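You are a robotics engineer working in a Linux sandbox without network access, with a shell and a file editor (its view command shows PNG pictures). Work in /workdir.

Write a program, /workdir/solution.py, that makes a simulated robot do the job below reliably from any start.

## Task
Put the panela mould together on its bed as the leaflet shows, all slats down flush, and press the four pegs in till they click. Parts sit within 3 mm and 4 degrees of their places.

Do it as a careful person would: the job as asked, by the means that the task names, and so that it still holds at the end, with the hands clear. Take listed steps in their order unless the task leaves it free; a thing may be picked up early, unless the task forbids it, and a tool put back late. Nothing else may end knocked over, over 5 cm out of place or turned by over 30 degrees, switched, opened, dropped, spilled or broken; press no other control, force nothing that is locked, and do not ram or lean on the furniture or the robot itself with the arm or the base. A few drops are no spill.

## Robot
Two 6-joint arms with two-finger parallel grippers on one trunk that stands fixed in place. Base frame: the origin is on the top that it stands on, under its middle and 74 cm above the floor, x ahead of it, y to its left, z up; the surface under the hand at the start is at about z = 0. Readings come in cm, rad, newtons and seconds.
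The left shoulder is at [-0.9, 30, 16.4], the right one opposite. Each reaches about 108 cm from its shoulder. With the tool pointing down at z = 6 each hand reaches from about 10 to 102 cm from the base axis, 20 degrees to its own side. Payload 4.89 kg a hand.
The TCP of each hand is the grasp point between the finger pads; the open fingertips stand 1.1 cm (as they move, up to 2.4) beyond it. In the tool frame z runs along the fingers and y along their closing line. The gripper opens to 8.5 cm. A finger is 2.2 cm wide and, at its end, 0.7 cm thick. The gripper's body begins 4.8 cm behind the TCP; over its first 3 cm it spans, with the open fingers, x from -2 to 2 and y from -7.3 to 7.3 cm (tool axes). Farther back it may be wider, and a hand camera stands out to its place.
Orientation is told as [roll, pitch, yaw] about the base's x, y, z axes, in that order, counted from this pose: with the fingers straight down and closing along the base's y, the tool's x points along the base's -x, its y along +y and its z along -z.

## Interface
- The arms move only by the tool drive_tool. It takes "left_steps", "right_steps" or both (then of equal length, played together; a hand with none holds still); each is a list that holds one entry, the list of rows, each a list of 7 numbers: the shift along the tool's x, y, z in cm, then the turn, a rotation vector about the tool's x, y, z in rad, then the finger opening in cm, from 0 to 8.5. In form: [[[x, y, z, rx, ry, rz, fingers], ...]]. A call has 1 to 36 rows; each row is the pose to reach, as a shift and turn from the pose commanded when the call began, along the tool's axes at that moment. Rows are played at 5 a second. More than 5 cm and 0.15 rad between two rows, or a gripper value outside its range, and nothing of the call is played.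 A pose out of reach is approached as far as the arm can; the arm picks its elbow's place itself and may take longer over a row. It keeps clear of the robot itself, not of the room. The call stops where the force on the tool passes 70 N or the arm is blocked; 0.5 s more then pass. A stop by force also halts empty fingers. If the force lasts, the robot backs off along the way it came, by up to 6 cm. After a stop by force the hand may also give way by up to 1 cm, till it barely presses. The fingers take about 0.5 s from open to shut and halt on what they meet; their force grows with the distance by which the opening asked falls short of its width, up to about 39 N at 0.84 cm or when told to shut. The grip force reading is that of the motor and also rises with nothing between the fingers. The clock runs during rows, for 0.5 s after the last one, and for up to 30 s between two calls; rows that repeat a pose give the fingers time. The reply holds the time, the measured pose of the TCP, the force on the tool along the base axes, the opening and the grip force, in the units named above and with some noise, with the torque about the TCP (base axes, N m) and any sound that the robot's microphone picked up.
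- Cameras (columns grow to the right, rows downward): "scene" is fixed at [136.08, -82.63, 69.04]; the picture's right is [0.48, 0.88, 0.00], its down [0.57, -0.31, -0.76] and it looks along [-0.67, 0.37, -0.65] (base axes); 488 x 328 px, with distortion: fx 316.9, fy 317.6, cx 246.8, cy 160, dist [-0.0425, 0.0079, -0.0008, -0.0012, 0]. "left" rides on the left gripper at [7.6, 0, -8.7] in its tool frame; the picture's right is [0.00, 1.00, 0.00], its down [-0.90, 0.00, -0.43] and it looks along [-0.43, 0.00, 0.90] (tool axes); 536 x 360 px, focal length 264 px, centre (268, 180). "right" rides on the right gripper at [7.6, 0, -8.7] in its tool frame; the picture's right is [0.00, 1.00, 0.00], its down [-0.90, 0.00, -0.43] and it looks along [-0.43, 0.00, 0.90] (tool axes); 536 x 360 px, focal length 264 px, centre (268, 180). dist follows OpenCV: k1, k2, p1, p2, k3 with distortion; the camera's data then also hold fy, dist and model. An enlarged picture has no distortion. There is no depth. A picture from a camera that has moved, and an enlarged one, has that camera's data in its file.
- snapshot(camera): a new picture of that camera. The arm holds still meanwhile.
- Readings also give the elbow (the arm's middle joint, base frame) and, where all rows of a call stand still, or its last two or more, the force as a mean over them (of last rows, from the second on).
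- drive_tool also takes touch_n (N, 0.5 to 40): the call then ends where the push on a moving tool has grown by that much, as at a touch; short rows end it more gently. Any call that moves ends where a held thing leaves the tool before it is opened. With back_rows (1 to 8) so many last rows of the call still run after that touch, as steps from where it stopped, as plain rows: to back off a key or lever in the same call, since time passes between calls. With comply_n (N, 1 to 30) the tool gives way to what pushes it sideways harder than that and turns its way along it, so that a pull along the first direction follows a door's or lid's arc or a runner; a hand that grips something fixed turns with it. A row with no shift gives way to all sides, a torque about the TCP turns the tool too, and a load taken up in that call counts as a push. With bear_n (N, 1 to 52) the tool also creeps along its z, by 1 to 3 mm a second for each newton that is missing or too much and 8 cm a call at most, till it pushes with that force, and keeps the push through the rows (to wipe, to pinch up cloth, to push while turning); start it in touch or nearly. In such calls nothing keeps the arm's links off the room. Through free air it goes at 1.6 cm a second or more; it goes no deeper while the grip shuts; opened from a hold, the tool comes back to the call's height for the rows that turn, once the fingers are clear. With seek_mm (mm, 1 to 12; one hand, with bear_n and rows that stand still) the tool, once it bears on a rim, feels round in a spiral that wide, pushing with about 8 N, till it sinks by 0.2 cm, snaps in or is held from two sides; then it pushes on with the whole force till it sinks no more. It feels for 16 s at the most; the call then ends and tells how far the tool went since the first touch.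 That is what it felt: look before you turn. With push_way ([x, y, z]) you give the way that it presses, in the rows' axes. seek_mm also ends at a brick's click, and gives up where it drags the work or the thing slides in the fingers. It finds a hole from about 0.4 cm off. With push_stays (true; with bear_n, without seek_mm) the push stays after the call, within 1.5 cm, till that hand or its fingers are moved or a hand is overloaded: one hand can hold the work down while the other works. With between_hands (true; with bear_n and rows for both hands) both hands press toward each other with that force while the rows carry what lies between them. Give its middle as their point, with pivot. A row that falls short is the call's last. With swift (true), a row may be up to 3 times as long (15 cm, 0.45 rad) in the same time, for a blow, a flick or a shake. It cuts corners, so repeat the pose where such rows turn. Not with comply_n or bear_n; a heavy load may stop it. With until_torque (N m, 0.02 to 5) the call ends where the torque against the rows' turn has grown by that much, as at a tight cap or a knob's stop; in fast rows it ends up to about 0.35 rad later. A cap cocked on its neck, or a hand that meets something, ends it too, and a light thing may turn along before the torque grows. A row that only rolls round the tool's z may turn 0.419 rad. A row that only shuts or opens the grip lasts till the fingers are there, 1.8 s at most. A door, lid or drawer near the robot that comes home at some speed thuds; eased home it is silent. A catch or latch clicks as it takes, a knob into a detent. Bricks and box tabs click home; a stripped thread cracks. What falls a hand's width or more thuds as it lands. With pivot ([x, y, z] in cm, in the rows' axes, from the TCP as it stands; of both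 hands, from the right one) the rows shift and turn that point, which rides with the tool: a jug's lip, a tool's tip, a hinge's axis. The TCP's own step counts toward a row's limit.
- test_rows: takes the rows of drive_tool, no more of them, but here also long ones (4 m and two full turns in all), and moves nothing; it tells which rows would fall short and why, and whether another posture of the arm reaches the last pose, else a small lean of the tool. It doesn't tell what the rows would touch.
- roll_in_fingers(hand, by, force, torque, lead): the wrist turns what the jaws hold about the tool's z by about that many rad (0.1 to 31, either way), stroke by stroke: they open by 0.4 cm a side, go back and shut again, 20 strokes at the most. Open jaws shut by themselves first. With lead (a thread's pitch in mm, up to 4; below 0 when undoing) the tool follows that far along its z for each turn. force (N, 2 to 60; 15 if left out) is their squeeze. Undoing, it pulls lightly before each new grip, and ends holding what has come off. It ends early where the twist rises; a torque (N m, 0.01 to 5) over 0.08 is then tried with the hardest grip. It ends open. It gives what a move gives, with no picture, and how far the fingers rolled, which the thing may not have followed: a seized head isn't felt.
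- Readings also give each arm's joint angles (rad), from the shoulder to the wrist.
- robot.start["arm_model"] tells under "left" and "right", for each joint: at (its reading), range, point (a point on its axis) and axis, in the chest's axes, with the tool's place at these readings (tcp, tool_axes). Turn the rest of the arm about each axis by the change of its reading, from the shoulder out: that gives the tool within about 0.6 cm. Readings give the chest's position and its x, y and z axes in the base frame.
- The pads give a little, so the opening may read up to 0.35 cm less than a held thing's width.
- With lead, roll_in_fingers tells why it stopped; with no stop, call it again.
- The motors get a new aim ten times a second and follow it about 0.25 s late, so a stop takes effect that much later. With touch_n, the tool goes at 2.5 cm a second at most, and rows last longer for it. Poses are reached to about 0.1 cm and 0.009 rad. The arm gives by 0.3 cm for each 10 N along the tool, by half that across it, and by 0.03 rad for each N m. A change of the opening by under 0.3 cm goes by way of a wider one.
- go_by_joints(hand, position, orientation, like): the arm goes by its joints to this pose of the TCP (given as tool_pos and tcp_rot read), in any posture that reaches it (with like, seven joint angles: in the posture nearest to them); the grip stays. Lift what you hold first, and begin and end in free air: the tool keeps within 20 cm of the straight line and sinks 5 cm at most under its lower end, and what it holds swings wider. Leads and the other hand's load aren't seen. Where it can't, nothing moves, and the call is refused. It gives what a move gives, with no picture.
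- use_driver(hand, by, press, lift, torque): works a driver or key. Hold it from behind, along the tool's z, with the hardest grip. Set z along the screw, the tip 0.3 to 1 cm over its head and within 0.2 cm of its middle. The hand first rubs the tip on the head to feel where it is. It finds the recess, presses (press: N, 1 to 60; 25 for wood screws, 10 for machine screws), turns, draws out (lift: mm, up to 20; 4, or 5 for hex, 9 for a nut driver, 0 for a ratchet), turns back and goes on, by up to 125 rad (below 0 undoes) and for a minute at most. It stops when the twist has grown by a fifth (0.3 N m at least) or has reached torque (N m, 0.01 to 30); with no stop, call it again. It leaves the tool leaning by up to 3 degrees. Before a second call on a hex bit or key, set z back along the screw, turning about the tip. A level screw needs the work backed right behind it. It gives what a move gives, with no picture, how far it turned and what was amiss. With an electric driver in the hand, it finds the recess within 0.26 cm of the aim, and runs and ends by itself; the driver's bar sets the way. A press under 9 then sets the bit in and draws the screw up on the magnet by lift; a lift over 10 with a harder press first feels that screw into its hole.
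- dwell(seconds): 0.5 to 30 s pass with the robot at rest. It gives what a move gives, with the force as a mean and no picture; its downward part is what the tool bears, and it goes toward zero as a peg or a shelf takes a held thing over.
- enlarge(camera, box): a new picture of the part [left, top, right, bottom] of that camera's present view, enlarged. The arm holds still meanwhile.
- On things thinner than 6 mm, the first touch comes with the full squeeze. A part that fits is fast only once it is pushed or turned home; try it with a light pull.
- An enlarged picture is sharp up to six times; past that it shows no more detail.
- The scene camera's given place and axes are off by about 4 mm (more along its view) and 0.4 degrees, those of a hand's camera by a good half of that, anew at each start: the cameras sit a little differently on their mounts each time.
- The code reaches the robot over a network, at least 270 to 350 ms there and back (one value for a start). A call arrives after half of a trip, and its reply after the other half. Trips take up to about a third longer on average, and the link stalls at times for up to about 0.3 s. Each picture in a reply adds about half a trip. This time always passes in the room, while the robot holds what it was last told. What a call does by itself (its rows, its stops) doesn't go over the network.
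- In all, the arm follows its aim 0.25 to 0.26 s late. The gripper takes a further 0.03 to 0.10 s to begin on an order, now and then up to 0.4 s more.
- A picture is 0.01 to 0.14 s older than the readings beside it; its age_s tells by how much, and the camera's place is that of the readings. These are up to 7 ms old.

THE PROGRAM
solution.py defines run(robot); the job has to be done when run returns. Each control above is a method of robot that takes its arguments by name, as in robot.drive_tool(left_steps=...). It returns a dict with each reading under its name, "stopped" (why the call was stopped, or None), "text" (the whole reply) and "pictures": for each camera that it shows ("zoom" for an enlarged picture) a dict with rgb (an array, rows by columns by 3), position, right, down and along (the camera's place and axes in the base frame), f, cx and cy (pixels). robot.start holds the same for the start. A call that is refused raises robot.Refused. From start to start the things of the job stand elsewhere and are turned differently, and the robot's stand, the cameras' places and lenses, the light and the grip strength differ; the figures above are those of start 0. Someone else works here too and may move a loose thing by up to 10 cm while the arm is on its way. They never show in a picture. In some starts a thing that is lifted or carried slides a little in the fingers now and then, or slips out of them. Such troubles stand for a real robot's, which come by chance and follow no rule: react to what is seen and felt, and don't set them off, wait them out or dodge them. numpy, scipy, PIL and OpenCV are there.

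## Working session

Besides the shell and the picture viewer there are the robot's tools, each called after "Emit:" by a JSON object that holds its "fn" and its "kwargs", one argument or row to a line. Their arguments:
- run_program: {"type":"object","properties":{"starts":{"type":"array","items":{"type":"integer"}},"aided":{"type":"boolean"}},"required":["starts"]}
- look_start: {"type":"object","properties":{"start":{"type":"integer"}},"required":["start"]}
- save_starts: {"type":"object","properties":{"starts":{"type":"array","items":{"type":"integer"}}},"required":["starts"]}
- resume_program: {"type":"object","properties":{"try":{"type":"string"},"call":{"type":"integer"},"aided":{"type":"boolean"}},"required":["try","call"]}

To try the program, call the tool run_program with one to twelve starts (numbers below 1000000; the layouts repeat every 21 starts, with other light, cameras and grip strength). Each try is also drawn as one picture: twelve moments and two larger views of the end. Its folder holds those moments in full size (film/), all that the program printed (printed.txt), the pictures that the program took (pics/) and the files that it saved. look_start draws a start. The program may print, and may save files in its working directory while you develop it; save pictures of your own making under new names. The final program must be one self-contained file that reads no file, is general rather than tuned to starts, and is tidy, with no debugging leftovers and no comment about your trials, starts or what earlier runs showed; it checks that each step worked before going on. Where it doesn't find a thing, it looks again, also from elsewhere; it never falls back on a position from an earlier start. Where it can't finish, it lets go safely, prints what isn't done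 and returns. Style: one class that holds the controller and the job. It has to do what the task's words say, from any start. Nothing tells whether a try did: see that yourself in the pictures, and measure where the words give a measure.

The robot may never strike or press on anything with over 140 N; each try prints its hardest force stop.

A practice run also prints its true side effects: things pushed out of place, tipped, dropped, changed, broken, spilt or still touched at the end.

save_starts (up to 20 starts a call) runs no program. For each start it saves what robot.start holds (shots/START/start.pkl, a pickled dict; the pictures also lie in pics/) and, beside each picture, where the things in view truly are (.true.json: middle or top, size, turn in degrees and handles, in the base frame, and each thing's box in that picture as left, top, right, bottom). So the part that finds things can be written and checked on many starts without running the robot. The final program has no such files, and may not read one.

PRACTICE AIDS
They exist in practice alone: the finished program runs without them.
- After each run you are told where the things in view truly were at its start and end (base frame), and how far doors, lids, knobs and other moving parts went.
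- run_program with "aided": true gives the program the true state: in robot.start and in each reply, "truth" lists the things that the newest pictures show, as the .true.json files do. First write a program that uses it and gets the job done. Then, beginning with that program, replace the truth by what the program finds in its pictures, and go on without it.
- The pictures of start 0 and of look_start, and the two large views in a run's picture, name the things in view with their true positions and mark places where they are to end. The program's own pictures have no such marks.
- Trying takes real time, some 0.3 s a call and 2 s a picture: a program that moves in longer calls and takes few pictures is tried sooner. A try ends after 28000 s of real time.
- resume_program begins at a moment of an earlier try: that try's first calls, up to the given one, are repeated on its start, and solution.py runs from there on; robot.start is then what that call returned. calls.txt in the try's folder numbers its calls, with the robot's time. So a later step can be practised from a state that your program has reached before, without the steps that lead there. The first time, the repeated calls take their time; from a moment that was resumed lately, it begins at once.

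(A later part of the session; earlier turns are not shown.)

Emit:
{"fn": "run_program", "kwargs": {
  "starts": [3001,3002,3003,3004,3005,3006,3007,3008,3009,3010,3011]
}}

```text
start 3001: the program ran to its end; ended at 952 s after 486 calls; force stops 0; side effects: none; picture: runs/030_start3001/film.png
truly, at the start (base frame, cm): panela mould bed middle [59.9, -40.2, 2.2], turned 135.0 degrees; long slat middle [93.3, -66.1, 2.8], turned -136.0 degrees; long slat middle [84.3, -68.2, 2.8], turned -128.0 degrees; long slat middle [85.6, -58.2, 2.8], turned -136.0 degrees; cross slat middle [42.7, -25.3, 2.8], turned 43.0 degrees; end beam middle [67.4, -17.9, 2.4], turned -26.0 degrees; cross slat middle [35.0, -19.8, 2.8], turned -169.0 degrees; end beam middle [34.1, -7.0, 2.8], turned 38.0 degrees; locking peg middle [94.7, -43.7, 0.8], turned -115.0 degrees; locking peg middle [67.3, -68.4, 3.5], turned 161.0 degrees; locking peg middle [95.0, -72.2, 3.5], turned 52.0 degrees; locking peg middle [77.1, -60.3, 4.0], turned 170.0 degrees; mould leaflet middle [40.1, -57.5, 13.3], turned 125.0 degrees; cross slat board middle [42.5, -14.7, 0.5], turned 135.0 degrees
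truly, at the end (base frame, cm): panela mould bed middle [59.9, -40.2, 2.2], turned 135.0 degrees; long slat middle [64.3, -35.8, 4.9], turned -45.0 degrees; long slat middle [59.8, -40.2, 4.9], turned -45.0 degrees; long slat middle [55.4, -44.5, 4.9], turned 135.0 degrees; cross slat middle [62.3, -42.7, 4.9], turned 45.0 degrees; end beam middle [52.1, -32.3, 4.9], turned -136.0 degrees; cross slat middle [57.5, -37.7, 4.9], turned -136.0 degrees; end beam middle [67.6, -48.1, 4.9], turned 44.0 degrees; locking peg middle [58.7, -26.0, 5.2], turned -19.0 degrees; locking peg middle [61.1, -54.4, 5.2], turned 142.0 degrees; locking peg middle [45.7, -38.7, 5.2], turned 46.0 degrees; locking peg middle [74.1, -41.6, 5.2], turned -151.0 degrees; mould leaflet middle [40.0, -57.6, 13.3], turned 125.0 degrees; cross slat board middle [42.5, -14.7, 0.5], turned 135.0 degrees; long slat board middle [86.7, -59.3, 2.3], turned 134.0 degrees
Trying again: the end beam slipped out of the right hand.
All slats are flush and all pegs are home.

start 3002: the program ran to its end; ended at 994 s after 524 calls; force stops 0; side effects: none; picture: runs/030_start3002/film.png
truly, at the start (base frame, cm): panela mould bed middle [65.5, -36.7, 2.2], turned 133.0 degrees; long slat middle [93.4, -66.4, 2.8], turned -135.0 degrees; long slat middle [89.5, -62.6, 2.8], turned -135.0 degrees; long slat middle [85.6, -58.7, 2.8], turned -135.0 degrees; cross slat middle [51.0, -20.7, 2.8], turned -130.0 degrees; end beam middle [40.0, -6.4, 2.8], turned -52.0 degrees; cross slat middle [32.3, -22.2, 2.8], turned 49.0 degrees; end beam middle [26.7, -14.9, 2.8], turned -105.0 degrees; locking peg middle [79.8, -27.1, 3.5], turned 25.0 degrees; locking peg middle [74.2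, -64.5, 1.8], turned 123.0 degrees; locking peg middle [97.5, -68.9, 3.5], turned -128.0 degrees; locking peg middle [90.7, -74.8, 1.3], turned 95.0 degrees; mould leaflet middle [41.4, -61.9, 13.3], turned 131.0 degrees; cross slat board middle [40.6, -16.4, 0.5], turned 138.0 degrees; red t-shirt middle [19.1, 15.5, 3.5]
truly, at the end (base frame, cm): panela mould bed middle [65.5, -36.7, 2.2], turned 133.0 degrees; long slat middle [70.0, -32.4, 4.9], turned -47.0 degrees; long slat middle [60.9, -40.9, 4.9], turned -47.0 degrees; long slat middle [65.4, -36.7, 4.9], turned -47.0 degrees; cross slat middle [63.0, -34.1, 4.9], turned -137.0 degrees; end beam middle [58.0, -28.6, 4.9], turned -137.0 degrees; cross slat middle [67.9, -39.2, 4.9], turned 43.0 degrees; end beam middle [72.9, -44.7, 4.9], turned -137.0 degrees; locking peg middle [66.3, -50.9, 5.2], turned 19.0 degrees; locking peg middle [64.6, -22.4, 5.2], turned -136.0 degrees; locking peg middle [51.3, -34.9, 5.2], turned -105.0 degrees; locking peg middle [79.6, -38.5, 5.2], turned 93.0 degrees; cross slat board middle [40.6, -16.4, 0.5], turned 138.0 degrees; long slat board middle [86.6, -59.7, 2.3], turned 135.0 degrees
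All slats are flush and all pegs are home.

start 3003: the program ran to its end; ended at 837 s after 445 calls; force stops 0; side effects: none; picture: runs/030_start3003/film.png
truly, at the start (base frame, cm): panela mould bed middle [66.0, -41.9, 2.2], turned 139.0 degrees; long slat middle [99.3, -64.1, 2.8], turned 53.0 degrees; long slat middle [87.8, -70.0, 2.8], turned -134.0 degrees; long slat middle [90.2, -60.8, 2.8], turned -131.0 degrees; cross slat middle [51.0, -25.2, 2.8], turned -126.0 degrees; end beam middle [43.6, -23.4, 2.8], turned -143.0 degrees; cross slat middle [44.0, -14.6, 2.8], turned -139.0 degrees; end beam middle [37.4, -1.6, 2.5], turned -51.0 degrees; locking peg middle [100.8, -55.3, 1.8], turned -29.0 degrees; locking peg middle [70.8, -65.2, 3.5], turned -129.0 degrees; locking peg middle [100.3, -69.3, 1.8], turned -65.0 degrees; locking peg middle [84.7, -37.9, 3.5], turned 48.0 degrees; cross slat board middle [45.6, -16.5, 0.5], turned 131.0 degrees; mould leaflet middle [52.0, -70.4, 13.3], turned 126.0 degrees
truly, at the end (base frame, cm): panela mould bed middle [66.0, -41.9, 2.2], turned 139.0 degrees; long slat middle [70.2, -37.3, 4.9], turned 139.0 degrees; long slat middle [66.1, -41.9, 4.9], turned -41.0 degrees; long slat middle [62.0, -46.6, 4.9], turned -41.0 degrees; cross slat middle [63.5, -39.6, 4.9], turned -131.0 degrees; end beam middle [74.4, -49.1, 4.9], turned -131.0 degrees; cross slat middle [68.8, -44.2, 4.9], turned -131.0 degrees; end beam middle [57.7, -34.7, 4.9], turned -131.0 degrees; locking peg middle [80.3, -42.3, 5.2], turned 167.0 degrees; locking peg middle [51.8, -41.5, 5.2], turned -127.0 degrees; locking peg middle [63.8, -27.8, 5.2], turned 48.0 degrees; locking peg middle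 [68.3, -56.0, 5.2], turned 49.0 degrees; cross slat board middle [45.6, -16.5, 0.5], turned 131.0 degrees; mould leaflet middle [52.0, -70.4, 13.3], turned 126.0 degrees
All slats are flush and all pegs are home.

start 3004: the program ran to its end; ended at 810 s after 430 calls; force stops 0; side effects: none; picture: runs/030_start3004/film.png
truly, at the start (base frame, cm): panela mould bed middle [62.4, -40.0, 2.2], turned -52.0 degrees; long slat middle [93.0, -69.0, 2.8], turned -139.0 degrees; long slat middle [89.4, -64.8, 2.8], turned -139.0 degrees; long slat middle [91.3, -77.3, 1.8], turned 37.0 degrees; cross slat middle [47.6, -22.2, 2.8], turned -134.0 degrees; end beam middle [43.2, -18.1, 2.8], turned -134.0 degrees; cross slat middle [38.9, -13.9, 2.8], turned -134.0 degrees; end beam middle [36.2, -5.4, 2.8], turned -132.0 degrees; locking peg middle [82.6, -63.6, 1.8], turned 171.0 degrees; locking peg middle [72.8, -24.9, 3.5], turned 171.0 degrees; locking peg middle [78.1, -28.0, 3.5], turned -137.0 degrees; locking peg middle [76.9, -69.9, 1.8], turned 2.0 degrees; cross slat board middle [40.7, -15.6, 0.5], turned 136.0 degrees; mould leaflet middle [47.0, -67.3, 13.3], turned 139.0 degrees; red t-shirt middle [19.1, 15.5, 3.5]
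truly, at the end (base frame, cm): panela mould bed middle [62.4, -40.0, 2.2], turned -52.0 degrees; long slat middle [62.4, -40.0, 4.9], turned -53.0 degrees; long slat middle [57.5, -43.8, 4.9], turned -53.0 degrees; long slat middle [67.3, -36.2, 4.9], turned -53.0 degrees; cross slat middle [64.5, -42.8, 4.9], turned -142.0 degrees; end beam middle [69.1, -48.8, 4.9], turned -142.0 degrees; cross slat middle [60.2, -37.2, 4.9], turned -142.0 degrees; end beam middle [55.7, -31.3, 4.9], turned -143.0 degrees; locking peg middle [62.9, -25.7, 5.2], turned 50.0 degrees; locking peg middle [76.3, -43.2, 5.2], turned 169.0 degrees; locking peg middle [61.9, -54.3, 5.2], turned -172.0 degrees; locking peg middle [48.5, -36.8, 5.2], turned 23.0 degrees; long slat board middle [86.8, -61.8, 2.3], turned 131.0 degrees; mould leaflet middle [47.0, -67.3, 13.3], turned 139.0 degrees; cross slat board middle [40.7, -15.6, 0.5], turned 136.0 degrees
All slats are flush and all pegs are home.

start 3005: the program ran to its end; ended at 940 s after 488 calls; force stops 0; side effects: none; picture: runs/030_start3005/film.png
truly, at the start (base frame, cm): panela mould bed middle [62.8, -40.1, 2.2], turned 133.0 degrees; long slat middle [91.9, -70.3, 2.8], turned 30.0 degrees; long slat middle [89.5, -62.6, 2.8], turned -135.0 degrees; long slat middle [97.4, -46.3, 1.8], turned 137.0 degrees; cross slat middle [58.4, -17.4, 2.8], turned 48.0 degrees; end beam middle [45.2, -16.5, 2.8], turned -139.0 degrees; cross slat middle [41.1, -13.2, 2.8], turned -139.0 degrees; end beam middle [36.9, -0.1, 2.6], turned 22.0 degrees; locking peg middle [87.8, -58.0, 1.8], turned -152.0 degrees; locking peg middle [81.1, -49.0, 1.8], turned 133.0 degrees; locking peg middle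 [77.4, -28.5, 3.5], turned 94.0 degrees; locking peg middle [77.1, -67.0, 1.8], turned -158.0 degrees; cross slat board middle [42.9, -13.9, 0.5], turned 131.0 degrees; mould leaflet middle [35.0, -54.8, 13.3], turned 121.0 degrees
truly, at the end (base frame, cm): panela mould bed middle [62.8, -40.1, 2.2], turned 133.0 degrees; long slat middle [67.4, -35.9, 4.9], turned -47.0 degrees; long slat middle [62.8, -40.1, 4.9], turned -47.0 degrees; long slat middle [58.3, -44.3, 4.9], turned 133.0 degrees; cross slat middle [65.2, -42.7, 4.9], turned 43.0 degrees; end beam middle [70.3, -48.2, 4.9], turned -137.0 degrees; cross slat middle [60.4, -37.5, 4.9], turned -137.0 degrees; end beam middle [55.4, -32.0, 4.9], turned 43.0 degrees; locking peg middle [48.7, -38.2, 5.2], turned -123.0 degrees; locking peg middle [62.0, -25.8, 5.2], turned -137.0 degrees; locking peg middle [63.7, -54.4, 5.2], turned 50.0 degrees; locking peg middle [77.0, -42.0, 5.2], turned -33.0 degrees; mould leaflet middle [35.0, -54.8, 13.3], turned 121.0 degrees; long slat board middle [86.6, -59.7, 2.3], turned 135.0 degrees; cross slat board middle [42.9, -13.9, 0.5], turned 131.0 degrees
All slats are flush and all pegs are home.

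start 3006: the program ran to its end; ended at 1138 s after 561 calls; force stops 0; side effects: none; picture: runs/030_start3006/film.png
truly, at the start (base frame, cm): panela mould bed middle [62.9, -39.8, 2.2], turned -132.0 degrees; long slat middle [95.2, -70.2, 2.8], turned 54.0 degrees; long slat middle [89.7, -64.0, 2.8], turned -140.0 degrees; long slat middle [86.1, -59.9, 2.8], turned -140.0 degrees; cross slat middle [49.9, -28.1, 1.1], turned 28.0 degrees; end beam middle [41.0, -22.4, 2.8], turned 44.0 degrees; cross slat middle [38.9, -12.2, 2.8], turned -137.0 degrees; end beam middle [27.8, -2.3, 2.5], turned 173.0 degrees; locking peg middle [85.2, -34.4, 3.5], turned -165.0 degrees; locking peg middle [75.5, -49.3, 0.8], turned -179.0 degrees; locking peg middle [87.4, -53.8, 1.8], turned -51.0 degrees; locking peg middle [93.8, -44.7, 3.5], turned 42.0 degrees; mould leaflet middle [43.4, -62.8, 13.3], turned 143.0 degrees; cross slat board middle [40.6, -14.0, 0.5], turned 133.0 degrees; red t-shirt middle [19.1, 15.5, 3.5]
truly, at the end (base frame, cm): panela mould bed middle [62.9, -39.8, 2.2], turned -132.0 degrees; long slat middle [62.9, -39.8, 4.9], turned 48.0 degrees; long slat middle [67.5, -44.0, 4.9], turned -132.0 degrees; long slat middle [58.2, -35.7, 4.9], turned -132.0 degrees; cross slat middle [65.2, -37.2, 4.9], turned -42.0 degrees; end beam middle [55.5, -48.0, 4.9], turned 138.0 degrees; cross slat middle [60.5, -42.4, 4.9], turned 138.0 degrees; end beam middle [70.2, -31.7, 4.9], turned 138.0 degrees; locking peg middle [62.3, -54.1, 5.2], turned 165.0 degrees; locking peg middle [77.0, -37.7, 5.2], turned -123.0 degrees; locking peg middle [63.5, -25.5, 5.2], turned -133.0 degrees; locking peg middle [48.8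, -41.9, 5.2], turned 44.0 degrees; mould leaflet middle [43.4, -62.8, 13.3], turned 143.0 degrees; long slat board middle [87.1, -61.0, 2.3], turned 130.0 degrees
Trying again: the long slat is not where it was.
Trying again: the cross slat seems to have moved.
Trying again: the cross slat is not where it was.
All slats are flush and all pegs are home.

start 3007: the program ran to its end; ended at 1220 s after 619 calls; force stops 0; side effects: none; picture: runs/030_start3007/film.png
truly, at the start (base frame, cm): panela mould bed middle [60.7, -39.5, 2.2], turned 136.0 degrees; long slat middle [75.6, -72.3, 1.8], turned 134.0 degrees; long slat middle [93.5, -64.6, 2.8], turned -130.0 degrees; long slat middle [84.9, -56.9, 2.8], turned -136.0 degrees; cross slat middle [28.5, -5.5, 0.6], turned 46.0 degrees; end beam middle [42.9, -20.4, 2.8], turned 49.0 degrees; cross slat middle [43.8, -12.1, 2.8], turned 36.0 degrees; end beam middle [33.2, -10.9, 2.8], turned -133.0 degrees; locking peg middle [65.8, -19.4, 3.5], turned -64.0 degrees; locking peg middle [93.2, -73.8, 3.5], turned 128.0 degrees; locking peg middle [89.0, -59.4, 1.8], turned 106.0 degrees; locking peg middle [69.7, -58.1, 1.8], turned 125.0 degrees; cross slat board middle [39.4, -16.8, 0.5], turned 137.0 degrees; mould leaflet middle [49.3, -65.8, 13.3], turned 138.0 degrees; red t-shirt middle [19.1, 15.5, 3.5]
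truly, at the end (base frame, cm): panela mould bed middle [60.7, -39.5, 2.2], turned 136.0 degrees; long slat middle [65.0, -35.0, 4.9], turned 136.0 degrees; long slat middle [60.7, -39.5, 4.9], turned -44.0 degrees; long slat middle [56.4, -44.0, 4.9], turned 136.0 degrees; cross slat middle [58.2, -37.1, 4.9], turned 46.0 degrees; end beam middle [68.7, -47.1, 4.9], turned 46.0 degrees; cross slat middle [63.2, -42.0, 4.9], turned 46.0 degrees; end beam middle [52.7, -31.9, 4.9], turned -134.0 degrees; locking peg middle [62.4, -53.7, 5.2], turned -34.0 degrees; locking peg middle [46.5, -38.5, 5.2], turned 180.0 degrees; locking peg middle [74.9, -40.5, 5.2], turned -164.0 degrees; locking peg middle [59.0, -25.3, 5.2], turned -1.0 degrees; long slat board middle [85.9, -58.0, 2.3], turned 134.0 degrees; mould leaflet middle [49.3, -65.8, 13.3], turned 138.0 degrees; cross slat board middle [39.4, -16.8, 0.5], turned 137.0 degrees
truly, parts that move: snack box inner wall turns from 90 (shut) to 0 (open) degrees: -0 at the start, -0 to -0 on the way, -0 at the end; snack box front wall turns from 90 (shut) to 0 (open) degrees: -0 at the start, -0 to -0 on the way, -0 at the end
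Trying again: the fingers can't get at the cross slat.
Trying again: the end beam slipped out of the right hand.
All slats are flush and all pegs are home.

start 3008: the program ran to its end; ended at 971 s after 506 calls; force stops 0; side effects: none; picture: runs/030_start3008/film.png
truly, at the start (base frame, cm): panela mould bed middle [62.2, -39.6, 2.2], turned 136.0 degrees; long slat middle [93.4, -66.4, 2.8], turned -135.0 degrees; long slat middle [82.7, -73.2, 2.8], turned 45.0 degrees; long slat middle [76.7, -68.4, 2.8], turned -137.0 degrees; cross slat middle [55.8, -15.4, 2.8], turned 43.0 degrees; end beam middle [28.0, -7.1, 1.8], turned 59.0 degrees; cross slat middle [44.4, -20.0, 2.8], turned 46.0 degrees; end beam middle [41.0, -17.2, 2.8], turned -134.0 degrees; locking peg middle [70.3, -65.6, 3.5], turned -90.0 degrees; locking peg middle [87.0, -39.7, 3.5], turned -175.0 degrees; locking peg middle [76.2, -52.2, 1.8], turned -31.0 degrees; locking peg middle [73.6, -27.6, 3.5], turned 129.0 degrees; mould leaflet middle [37.7, -55.7, 13.3], turned 147.0 degrees; cross slat board middle [42.2, -16.3, 0.5], turned 137.0 degrees; red t-shirt middle [19.1, 15.5, 3.5]
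truly, at the end (base frame, cm): panela mould bed middle [62.2, -39.6, 2.2], turned 136.0 degrees; long slat middle [66.5, -35.1, 4.9], turned 136.0 degrees; long slat middle [62.2, -39.6, 4.9], turned 136.0 degrees; long slat middle [57.9, -44.0, 4.9], turned 135.0 degrees; cross slat middle [64.7, -42.0, 4.9], turned 46.0 degrees; end beam middle [54.3, -31.8, 4.9], turned 46.0 degrees; cross slat middle [59.7, -37.1, 4.9], turned 46.0 degrees; end beam middle [70.0, -47.3, 4.9], turned -134.0 degrees; locking peg middle [76.4, -40.7, 5.2], turned -72.0 degrees; locking peg middle [47.9, -38.4, 5.2], turned -115.0 degrees; locking peg middle [60.7, -25.4, 5.2], turned 135.0 degrees; locking peg middle [63.7, -53.8, 5.2], turned 96.0 degrees; cross slat board middle [42.2, -16.3, 0.5], turned 137.0 degrees; mould leaflet middle [37.7, -55.7, 13.3], turned 147.0 degrees
truly, parts that move: snack box lid turns from 90 (shut) to 0 (open) degrees: 0 at the start, 0 to 0 on the way, 0 at the end
Trying again: the end beam slipped out of the right hand.
All slats are flush and all pegs are home.

start 3009: the program ran to its end; ended at 861 s after 453 calls; force stops 0; side effects: none; picture: runs/030_start3009/film.png
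truly, at the start (base frame, cm): panela mould bed middle [60.0, -41.5, 2.2], turned 138.0 degrees; long slat middle [93.0, -66.5, 2.8], turned -132.0 degrees; long slat middle [86.4, -66.2, 2.8], turned 53.0 degrees; long slat middle [84.8, -59.1, 2.8], turned -132.0 degrees; cross slat middle [43.0, -27.4, 2.8], turned -132.0 degrees; end beam middle [44.5, -16.7, 2.8], turned 41.0 degrees; cross slat middle [40.3, -13.2, 2.8], turned -137.0 degrees; end beam middle [37.1, -1.1, 2.7], turned -96.0 degrees; locking peg middle [66.5, -20.8, 3.5], turned 112.0 degrees; locking peg middle [92.6, -42.5, 3.5], turned -42.0 degrees; locking peg middle [82.0, -35.3, 3.5], turned -127.0 degrees; locking peg middle [73.1, -66.9, 1.7], turned 131.0 degrees; mould leaflet middle [44.0, -60.0, 13.3], turned 134.0 degrees; cross slat board middle [42.0, -15.0, 0.5], turned 133.0 degrees
truly, at the end (base frame, cm): panela mould bed middle [60.0, -41.5, 2.2], turned 138.0 degrees; long slat middle [64.2, -36.9, 4.9], turned 139.0 degrees; long slat middle [56.0, -46.2, 4.9], turned 139.0 degrees; long slat middle [60.1, -41.6, 4.9], turned 139.0 degrees; cross slat middle [57.5, -39.2, 4.9], turned -132.0 degrees; end beam middle [68.3, -48.8, 4.9], turned 49.0 degrees; cross slat middle [62.7, -43.8, 4.9], turned -132.0 degrees; end beam middle [51.8, -34.3, 4.9], turned -132.0 degrees; locking peg middle [45.8, -41.0, 5.2], turned 98.0 degrees; locking peg middle [62.3, -55.6, 5.2], turned -28.0 degrees; locking peg middle [74.3, -42.0, 5.2], turned -103.0 degrees; locking peg middle [57.9, -27.4, 5.2], turned -151.0 degrees; long slat board middle [85.9, -60.1, 2.3], turned 138.0 degrees; mould leaflet middle [44.0, -60.0, 13.3], turned 134.0 degrees; cross slat board middle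 [42.0, -15.0, 0.5], turned 133.0 degrees
truly, parts that move: snack box lid turns from 90 (shut) to 0 (open) degrees: 0 at the start, 0 to 0 on the way, 0 at the end
All slats are flush and all pegs are home.

start 3010: the program ran to its end; ended at 853 s after 463 calls; force stops 0; side effects: none; picture: runs/030_start3010/film.png
truly, at the start (base frame, cm): panela mould bed middle [62.1, -41.5, 2.2], turned -45.0 degrees; long slat middle [97.8, -62.7, 2.8], turned -144.0 degrees; long slat middle [79.3, -71.8, 2.8], turned 40.0 degrees; long slat middle [85.6, -58.7, 2.8], turned -135.0 degrees; cross slat middle [53.6, -17.9, 2.8], turned -119.0 degrees; end beam middle [42.8, -16.8, 2.8], turned -132.0 degrees; cross slat middle [28.7, -1.0, 0.6], turned -146.0 degrees; end beam middle [30.9, -19.7, 2.8], turned 56.0 degrees; locking peg middle [84.2, -35.7, 3.5], turned 108.0 degrees; locking peg middle [72.2, -24.5, 3.5], turned -152.0 degrees; locking peg middle [88.8, -37.5, 3.5], turned -49.0 degrees; locking peg middle [71.3, -64.6, 1.8], turned 38.0 degrees; mould leaflet middle [49.7, -64.8, 13.3], turned 133.0 degrees; cross slat board middle [40.2, -14.5, 0.5], turned 138.0 degrees; red t-shirt middle [19.1, 15.5, 3.5]
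truly, at the end (base frame, cm): panela mould bed middle [62.1, -41.5, 2.2], turned -45.0 degrees; long slat middle [66.4, -37.2, 4.9], turned -45.0 degrees; long slat middle [62.1, -41.6, 4.9], turned -45.0 degrees; long slat middle [57.7, -46.0, 4.9], turned -45.0 degrees; cross slat middle [64.5, -44.1, 4.9], turned -135.0 degrees; end beam middle [54.2, -33.9, 4.9], turned -135.0 degrees; cross slat middle [59.6, -39.1, 4.9], turned -135.0 degrees; end beam middle [69.8, -49.3, 4.9], turned 45.0 degrees; locking peg middle [76.3, -42.9, 5.2], turned 66.0 degrees; locking peg middle [63.4, -55.8, 5.2], turned 167.0 degrees; locking peg middle [47.8, -40.2, 5.2], turned -43.0 degrees; locking peg middle [60.7, -27.4, 5.2], turned 107.0 degrees; cross slat board middle [40.2, -14.5, 0.5], turned 138.0 degrees; mould leaflet middle [49.7, -64.8, 13.3], turned 133.0 degrees
All slats are flush and all pegs are home.

start 3011: the program ran to its end; ended at 1017 s after 518 calls; force stops 0; side effects: none; picture: runs/030_start3011/film.png
truly, at the start (base frame, cm): panela mould bed middle [64.3, -43.4, 2.2], turned 137.0 degrees; long slat middle [84.7, -73.0, 2.8], turned -136.0 degrees; long slat middle [103.5, -72.0, 1.8], turned 47.0 degrees; long slat middle [89.1, -60.2, 2.8], turned 44.0 degrees; cross slat middle [36.0, -4.7, 1.8], turned -137.0 degrees; end beam middle [57.1, -20.5, 2.8], turned 39.0 degrees; cross slat middle [43.8, -17.0, 2.8], turned -135.0 degrees; end beam middle [39.6, -12.7, 2.8], turned -135.0 degrees; locking peg middle [92.9, -41.6, 3.5], turned -108.0 degrees; locking peg middle [87.0, -47.4, 1.4], turned 110.0 degrees; locking peg middle [78.8, -68.2, 4.0], turned 47.0 degrees; locking peg middle [85.6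, -39.9, 3.5], turned 113.0 degrees; mould leaflet middle [42.0, -62.4, 13.3], turned 135.0 degrees; red t-shirt middle [22.7, 11.9, 3.5]; cross slat board middle [45.6, -18.7, 0.5], turned 135.0 degrees
truly, at the end (base frame, cm): panela mould bed middle [64.3, -43.4, 2.2], turned 137.0 degrees; long slat middle [60.1, -47.9, 4.9], turned -43.0 degrees; long slat middle [64.3, -43.4, 4.9], turned -43.0 degrees; long slat middle [68.5, -38.9, 4.9], turned 137.0 degrees; cross slat middle [66.9, -45.8, 4.9], turned -133.0 degrees; end beam middle [56.3, -35.9, 4.9], turned 47.0 degrees; cross slat middle [61.7, -41.0, 4.9], turned -133.0 degrees; end beam middle [72.4, -50.9, 4.9], turned -133.0 degrees; locking peg middle [50.1, -42.5, 5.2], turned -100.0 degrees; locking peg middle [62.5, -29.2, 5.2], turned 107.0 degrees; locking peg middle [78.6, -44.2, 5.2], turned -120.0 degrees; locking peg middle [66.2, -57.5, 5.2], turned 80.0 degrees; long slat board middle [90.2, -63.3, 2.3], turned 135.0 degrees; mould leaflet middle [42.0, -62.4, 13.3], turned 135.0 degrees; cross slat board middle [45.6, -18.7, 0.5], turned 135.0 degrees
Trying again: the cross slat slipped out of the right hand.
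Trying again: the peg slipped out of the right hand.
All slats are flush and all pegs are home.
```

```bash
cd /workdir && cmp solution.py final_a.py && echo same && wc -l solution.py && ls runs | tail -15 && ls runs/030_start3011 2>/dev/null
```

```text
same
2065 solution.py
029_start2018
029_start2019
029_start2020
029_start2021
030_start3001
030_start3002
030_start3003
030_start3004
030_start3005
030_start3006
030_start3007
030_start3008
030_start3009
030_start3010
030_start3011
calls.txt
film
film.png
pics
printed.txt
solution.py
```

View /workdir/runs/030_start3011/film.png

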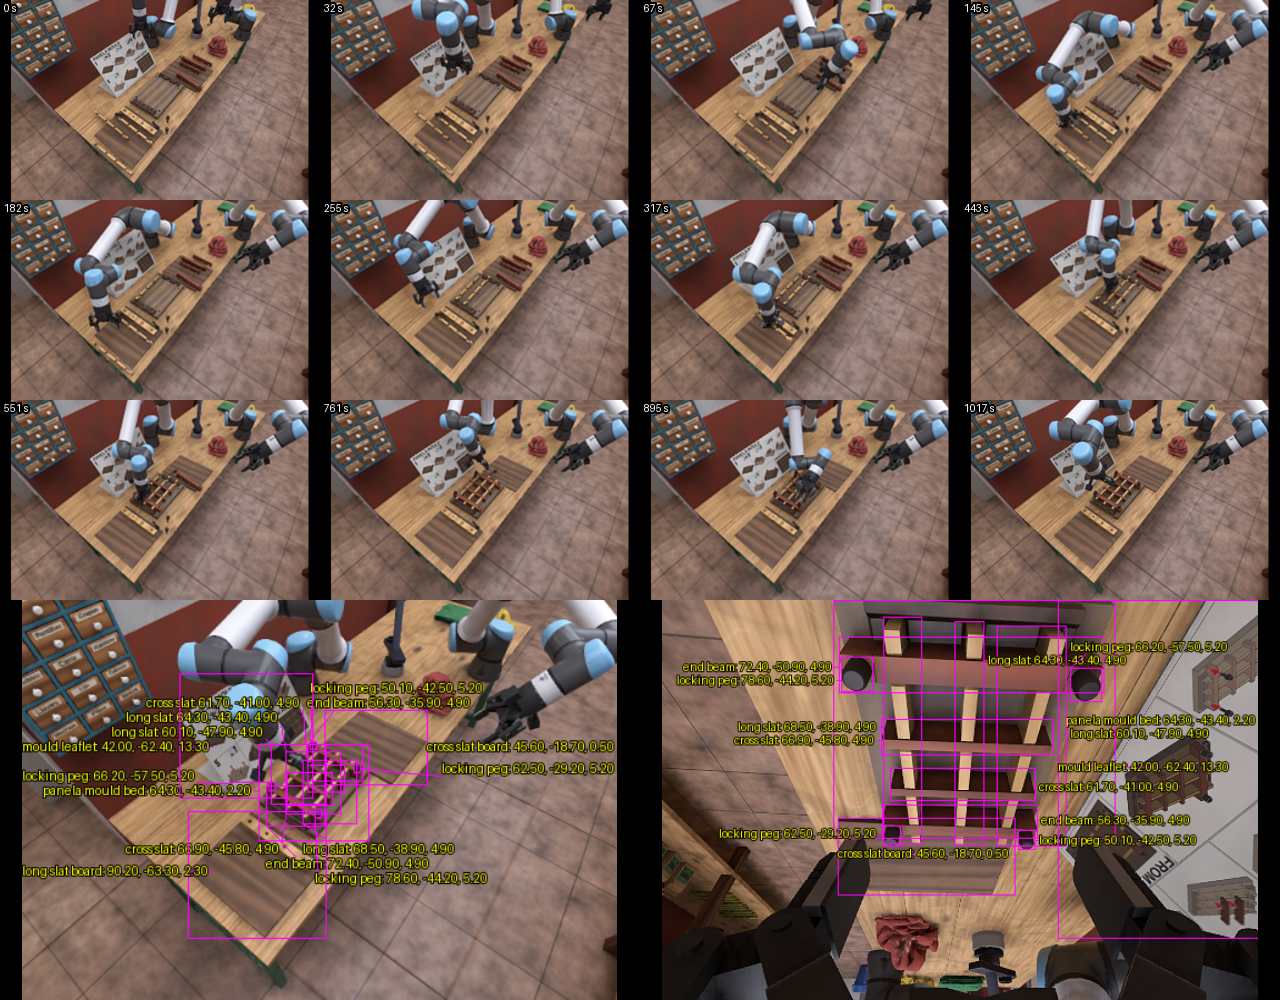

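```bash
cd /workdir && cat runs/030_start3011/printed.txt | head -50 && sed -n 1,140p solution.py
```

```text
Trying again: the cross slat slipped out of the right hand.
Trying again: the peg slipped out of the right hand.
All slats are flush and all pegs are home.
"""Assemble the panela mould: long slats, cross slats, end beams, then the four pegs.

Lengths are in cm and angles in rad. A pose is a 4 x 4 matrix in the base frame. A slat's own
x runs along it and its z points up as it sits in the mould; a peg's origin is the middle of its
head and its z points from the tip to the head.
"""
from contextlib import suppress
from functools import cache, partial
from itertools import product
from types import SimpleNamespace as Record

import cv2
import numpy as np
from scipy.sparse.csgraph import dijkstra
from scipy.spatial.transform import Rotation

# ---------------------------------------------------------------- poses

DEG = np.pi / 180
X, Y, Z = np.eye(3)
DOWN = np.diag([-1.0, 1.0, -1.0])  # the tool's axes at roll = pitch = yaw = 0
CORNERS = np.array(list(product((-1.0, 1.0), repeat=3)))


def dot(a, b):
    return np.einsum("...i,...i->...", a, b)


def norm(v):
    return np.sqrt(dot(v, v))


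def unit(v):
    return v / np.maximum(norm(v), 1e-9)[..., None]


def turn(vector):
    """Rotation matrix of a rotation vector."""
    return cv2.Rodrigues(np.asarray(vector, float))[0]


def turns_about(axis, angles):
    return Rotation.from_rotvec(angles[:, None] * axis).as_matrix()


def turn_of(matrix):
    return Rotation.from_matrix(matrix[:3, :3]).as_rotvec()


def turn_onto(a, b):
    """The least rotation that takes the direction a to b."""
    axis = np.cross(a, b)
    return turn(unit(axis) * np.arctan2(norm(axis), a @ b))


def pose(place=(0, 0, 0), axes=None):
    matrix = np.eye(4)
    matrix[:3, 3] = place
    if axes is not None:
        matrix[:3, :3] = axes
    return matrix


def stacked(places, axes):
    """Many poses at once."""
    matrices = np.tile(np.eye(4), (len(places), 1, 1))
    matrices[:, :3, 3], matrices[:, :3, :3] = places, axes
    return matrices


def inverse(matrix):
    return pose(-matrix[:3, :3].T @ matrix[:3, 3], matrix[:3, :3].T)


def carry(matrix, points):
    return np.asarray(points) @ matrix[:3, :3].T + matrix[:3, 3]


def shifted(matrix, by):
    return pose(by) @ matrix


def heading(vector):
    return np.arctan2(vector[1], vector[0])


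def angle_of(cosine):
    return np.arccos(np.clip(cosine, -1, 1))


def wrap(angle):
    return (angle + np.pi) % (2 * np.pi) - np.pi


def combinations(*choices):
    """All ways to take one of each of the choices, as rows."""
    return np.array(list(product(*choices)))


def batches(items, size):
    return np.array_split(items, len(items) // size + 1)


def spaced(low, high, step):
    """Evenly spaced numbers from low to high, at most step apart."""
    return np.linspace(low, high, int(np.ceil((high - low) / step - 1e-9)) + 1)


# ---------------------------------------------------------------- solids
# A solid is a set of boxes: (their poses, their half sizes).

NOTHING = np.empty((0, 4, 4)), np.empty((0, 3))


def box(xs, ys, zs, frame=np.eye(4)):
    low, high = np.sort([xs, ys, zs], axis=1).T
    return (frame @ pose((low + high) / 2))[None], ((high - low) / 2)[None]


def joined(solids):
    return tuple(np.concatenate(column) for column in zip(NOTHING, *solids))


def moved(matrix, solid):
    return matrix @ solid[0], solid[1]


def within(solid, points):
    """The points in each box's own frame: boxes x points x 3."""
    return (points[None] - solid[0][:, None, :3, 3]) @ solid[0][:, :3, :3]


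def box_distances(solid, points):
    """Signed distances: boxes x points."""
    x, y, z = np.moveaxis(np.abs(within(solid, points)) - solid[1][:, None], 2, 0)
    outside = np.sqrt(np.maximum(x, 0) ** 2 + np.maximum(y, 0) ** 2 + np.maximum(z, 0) ** 2)
    return outside + np.minimum(np.maximum(np.maximum(x, y), z), 0)


def distance(solid, points):
```

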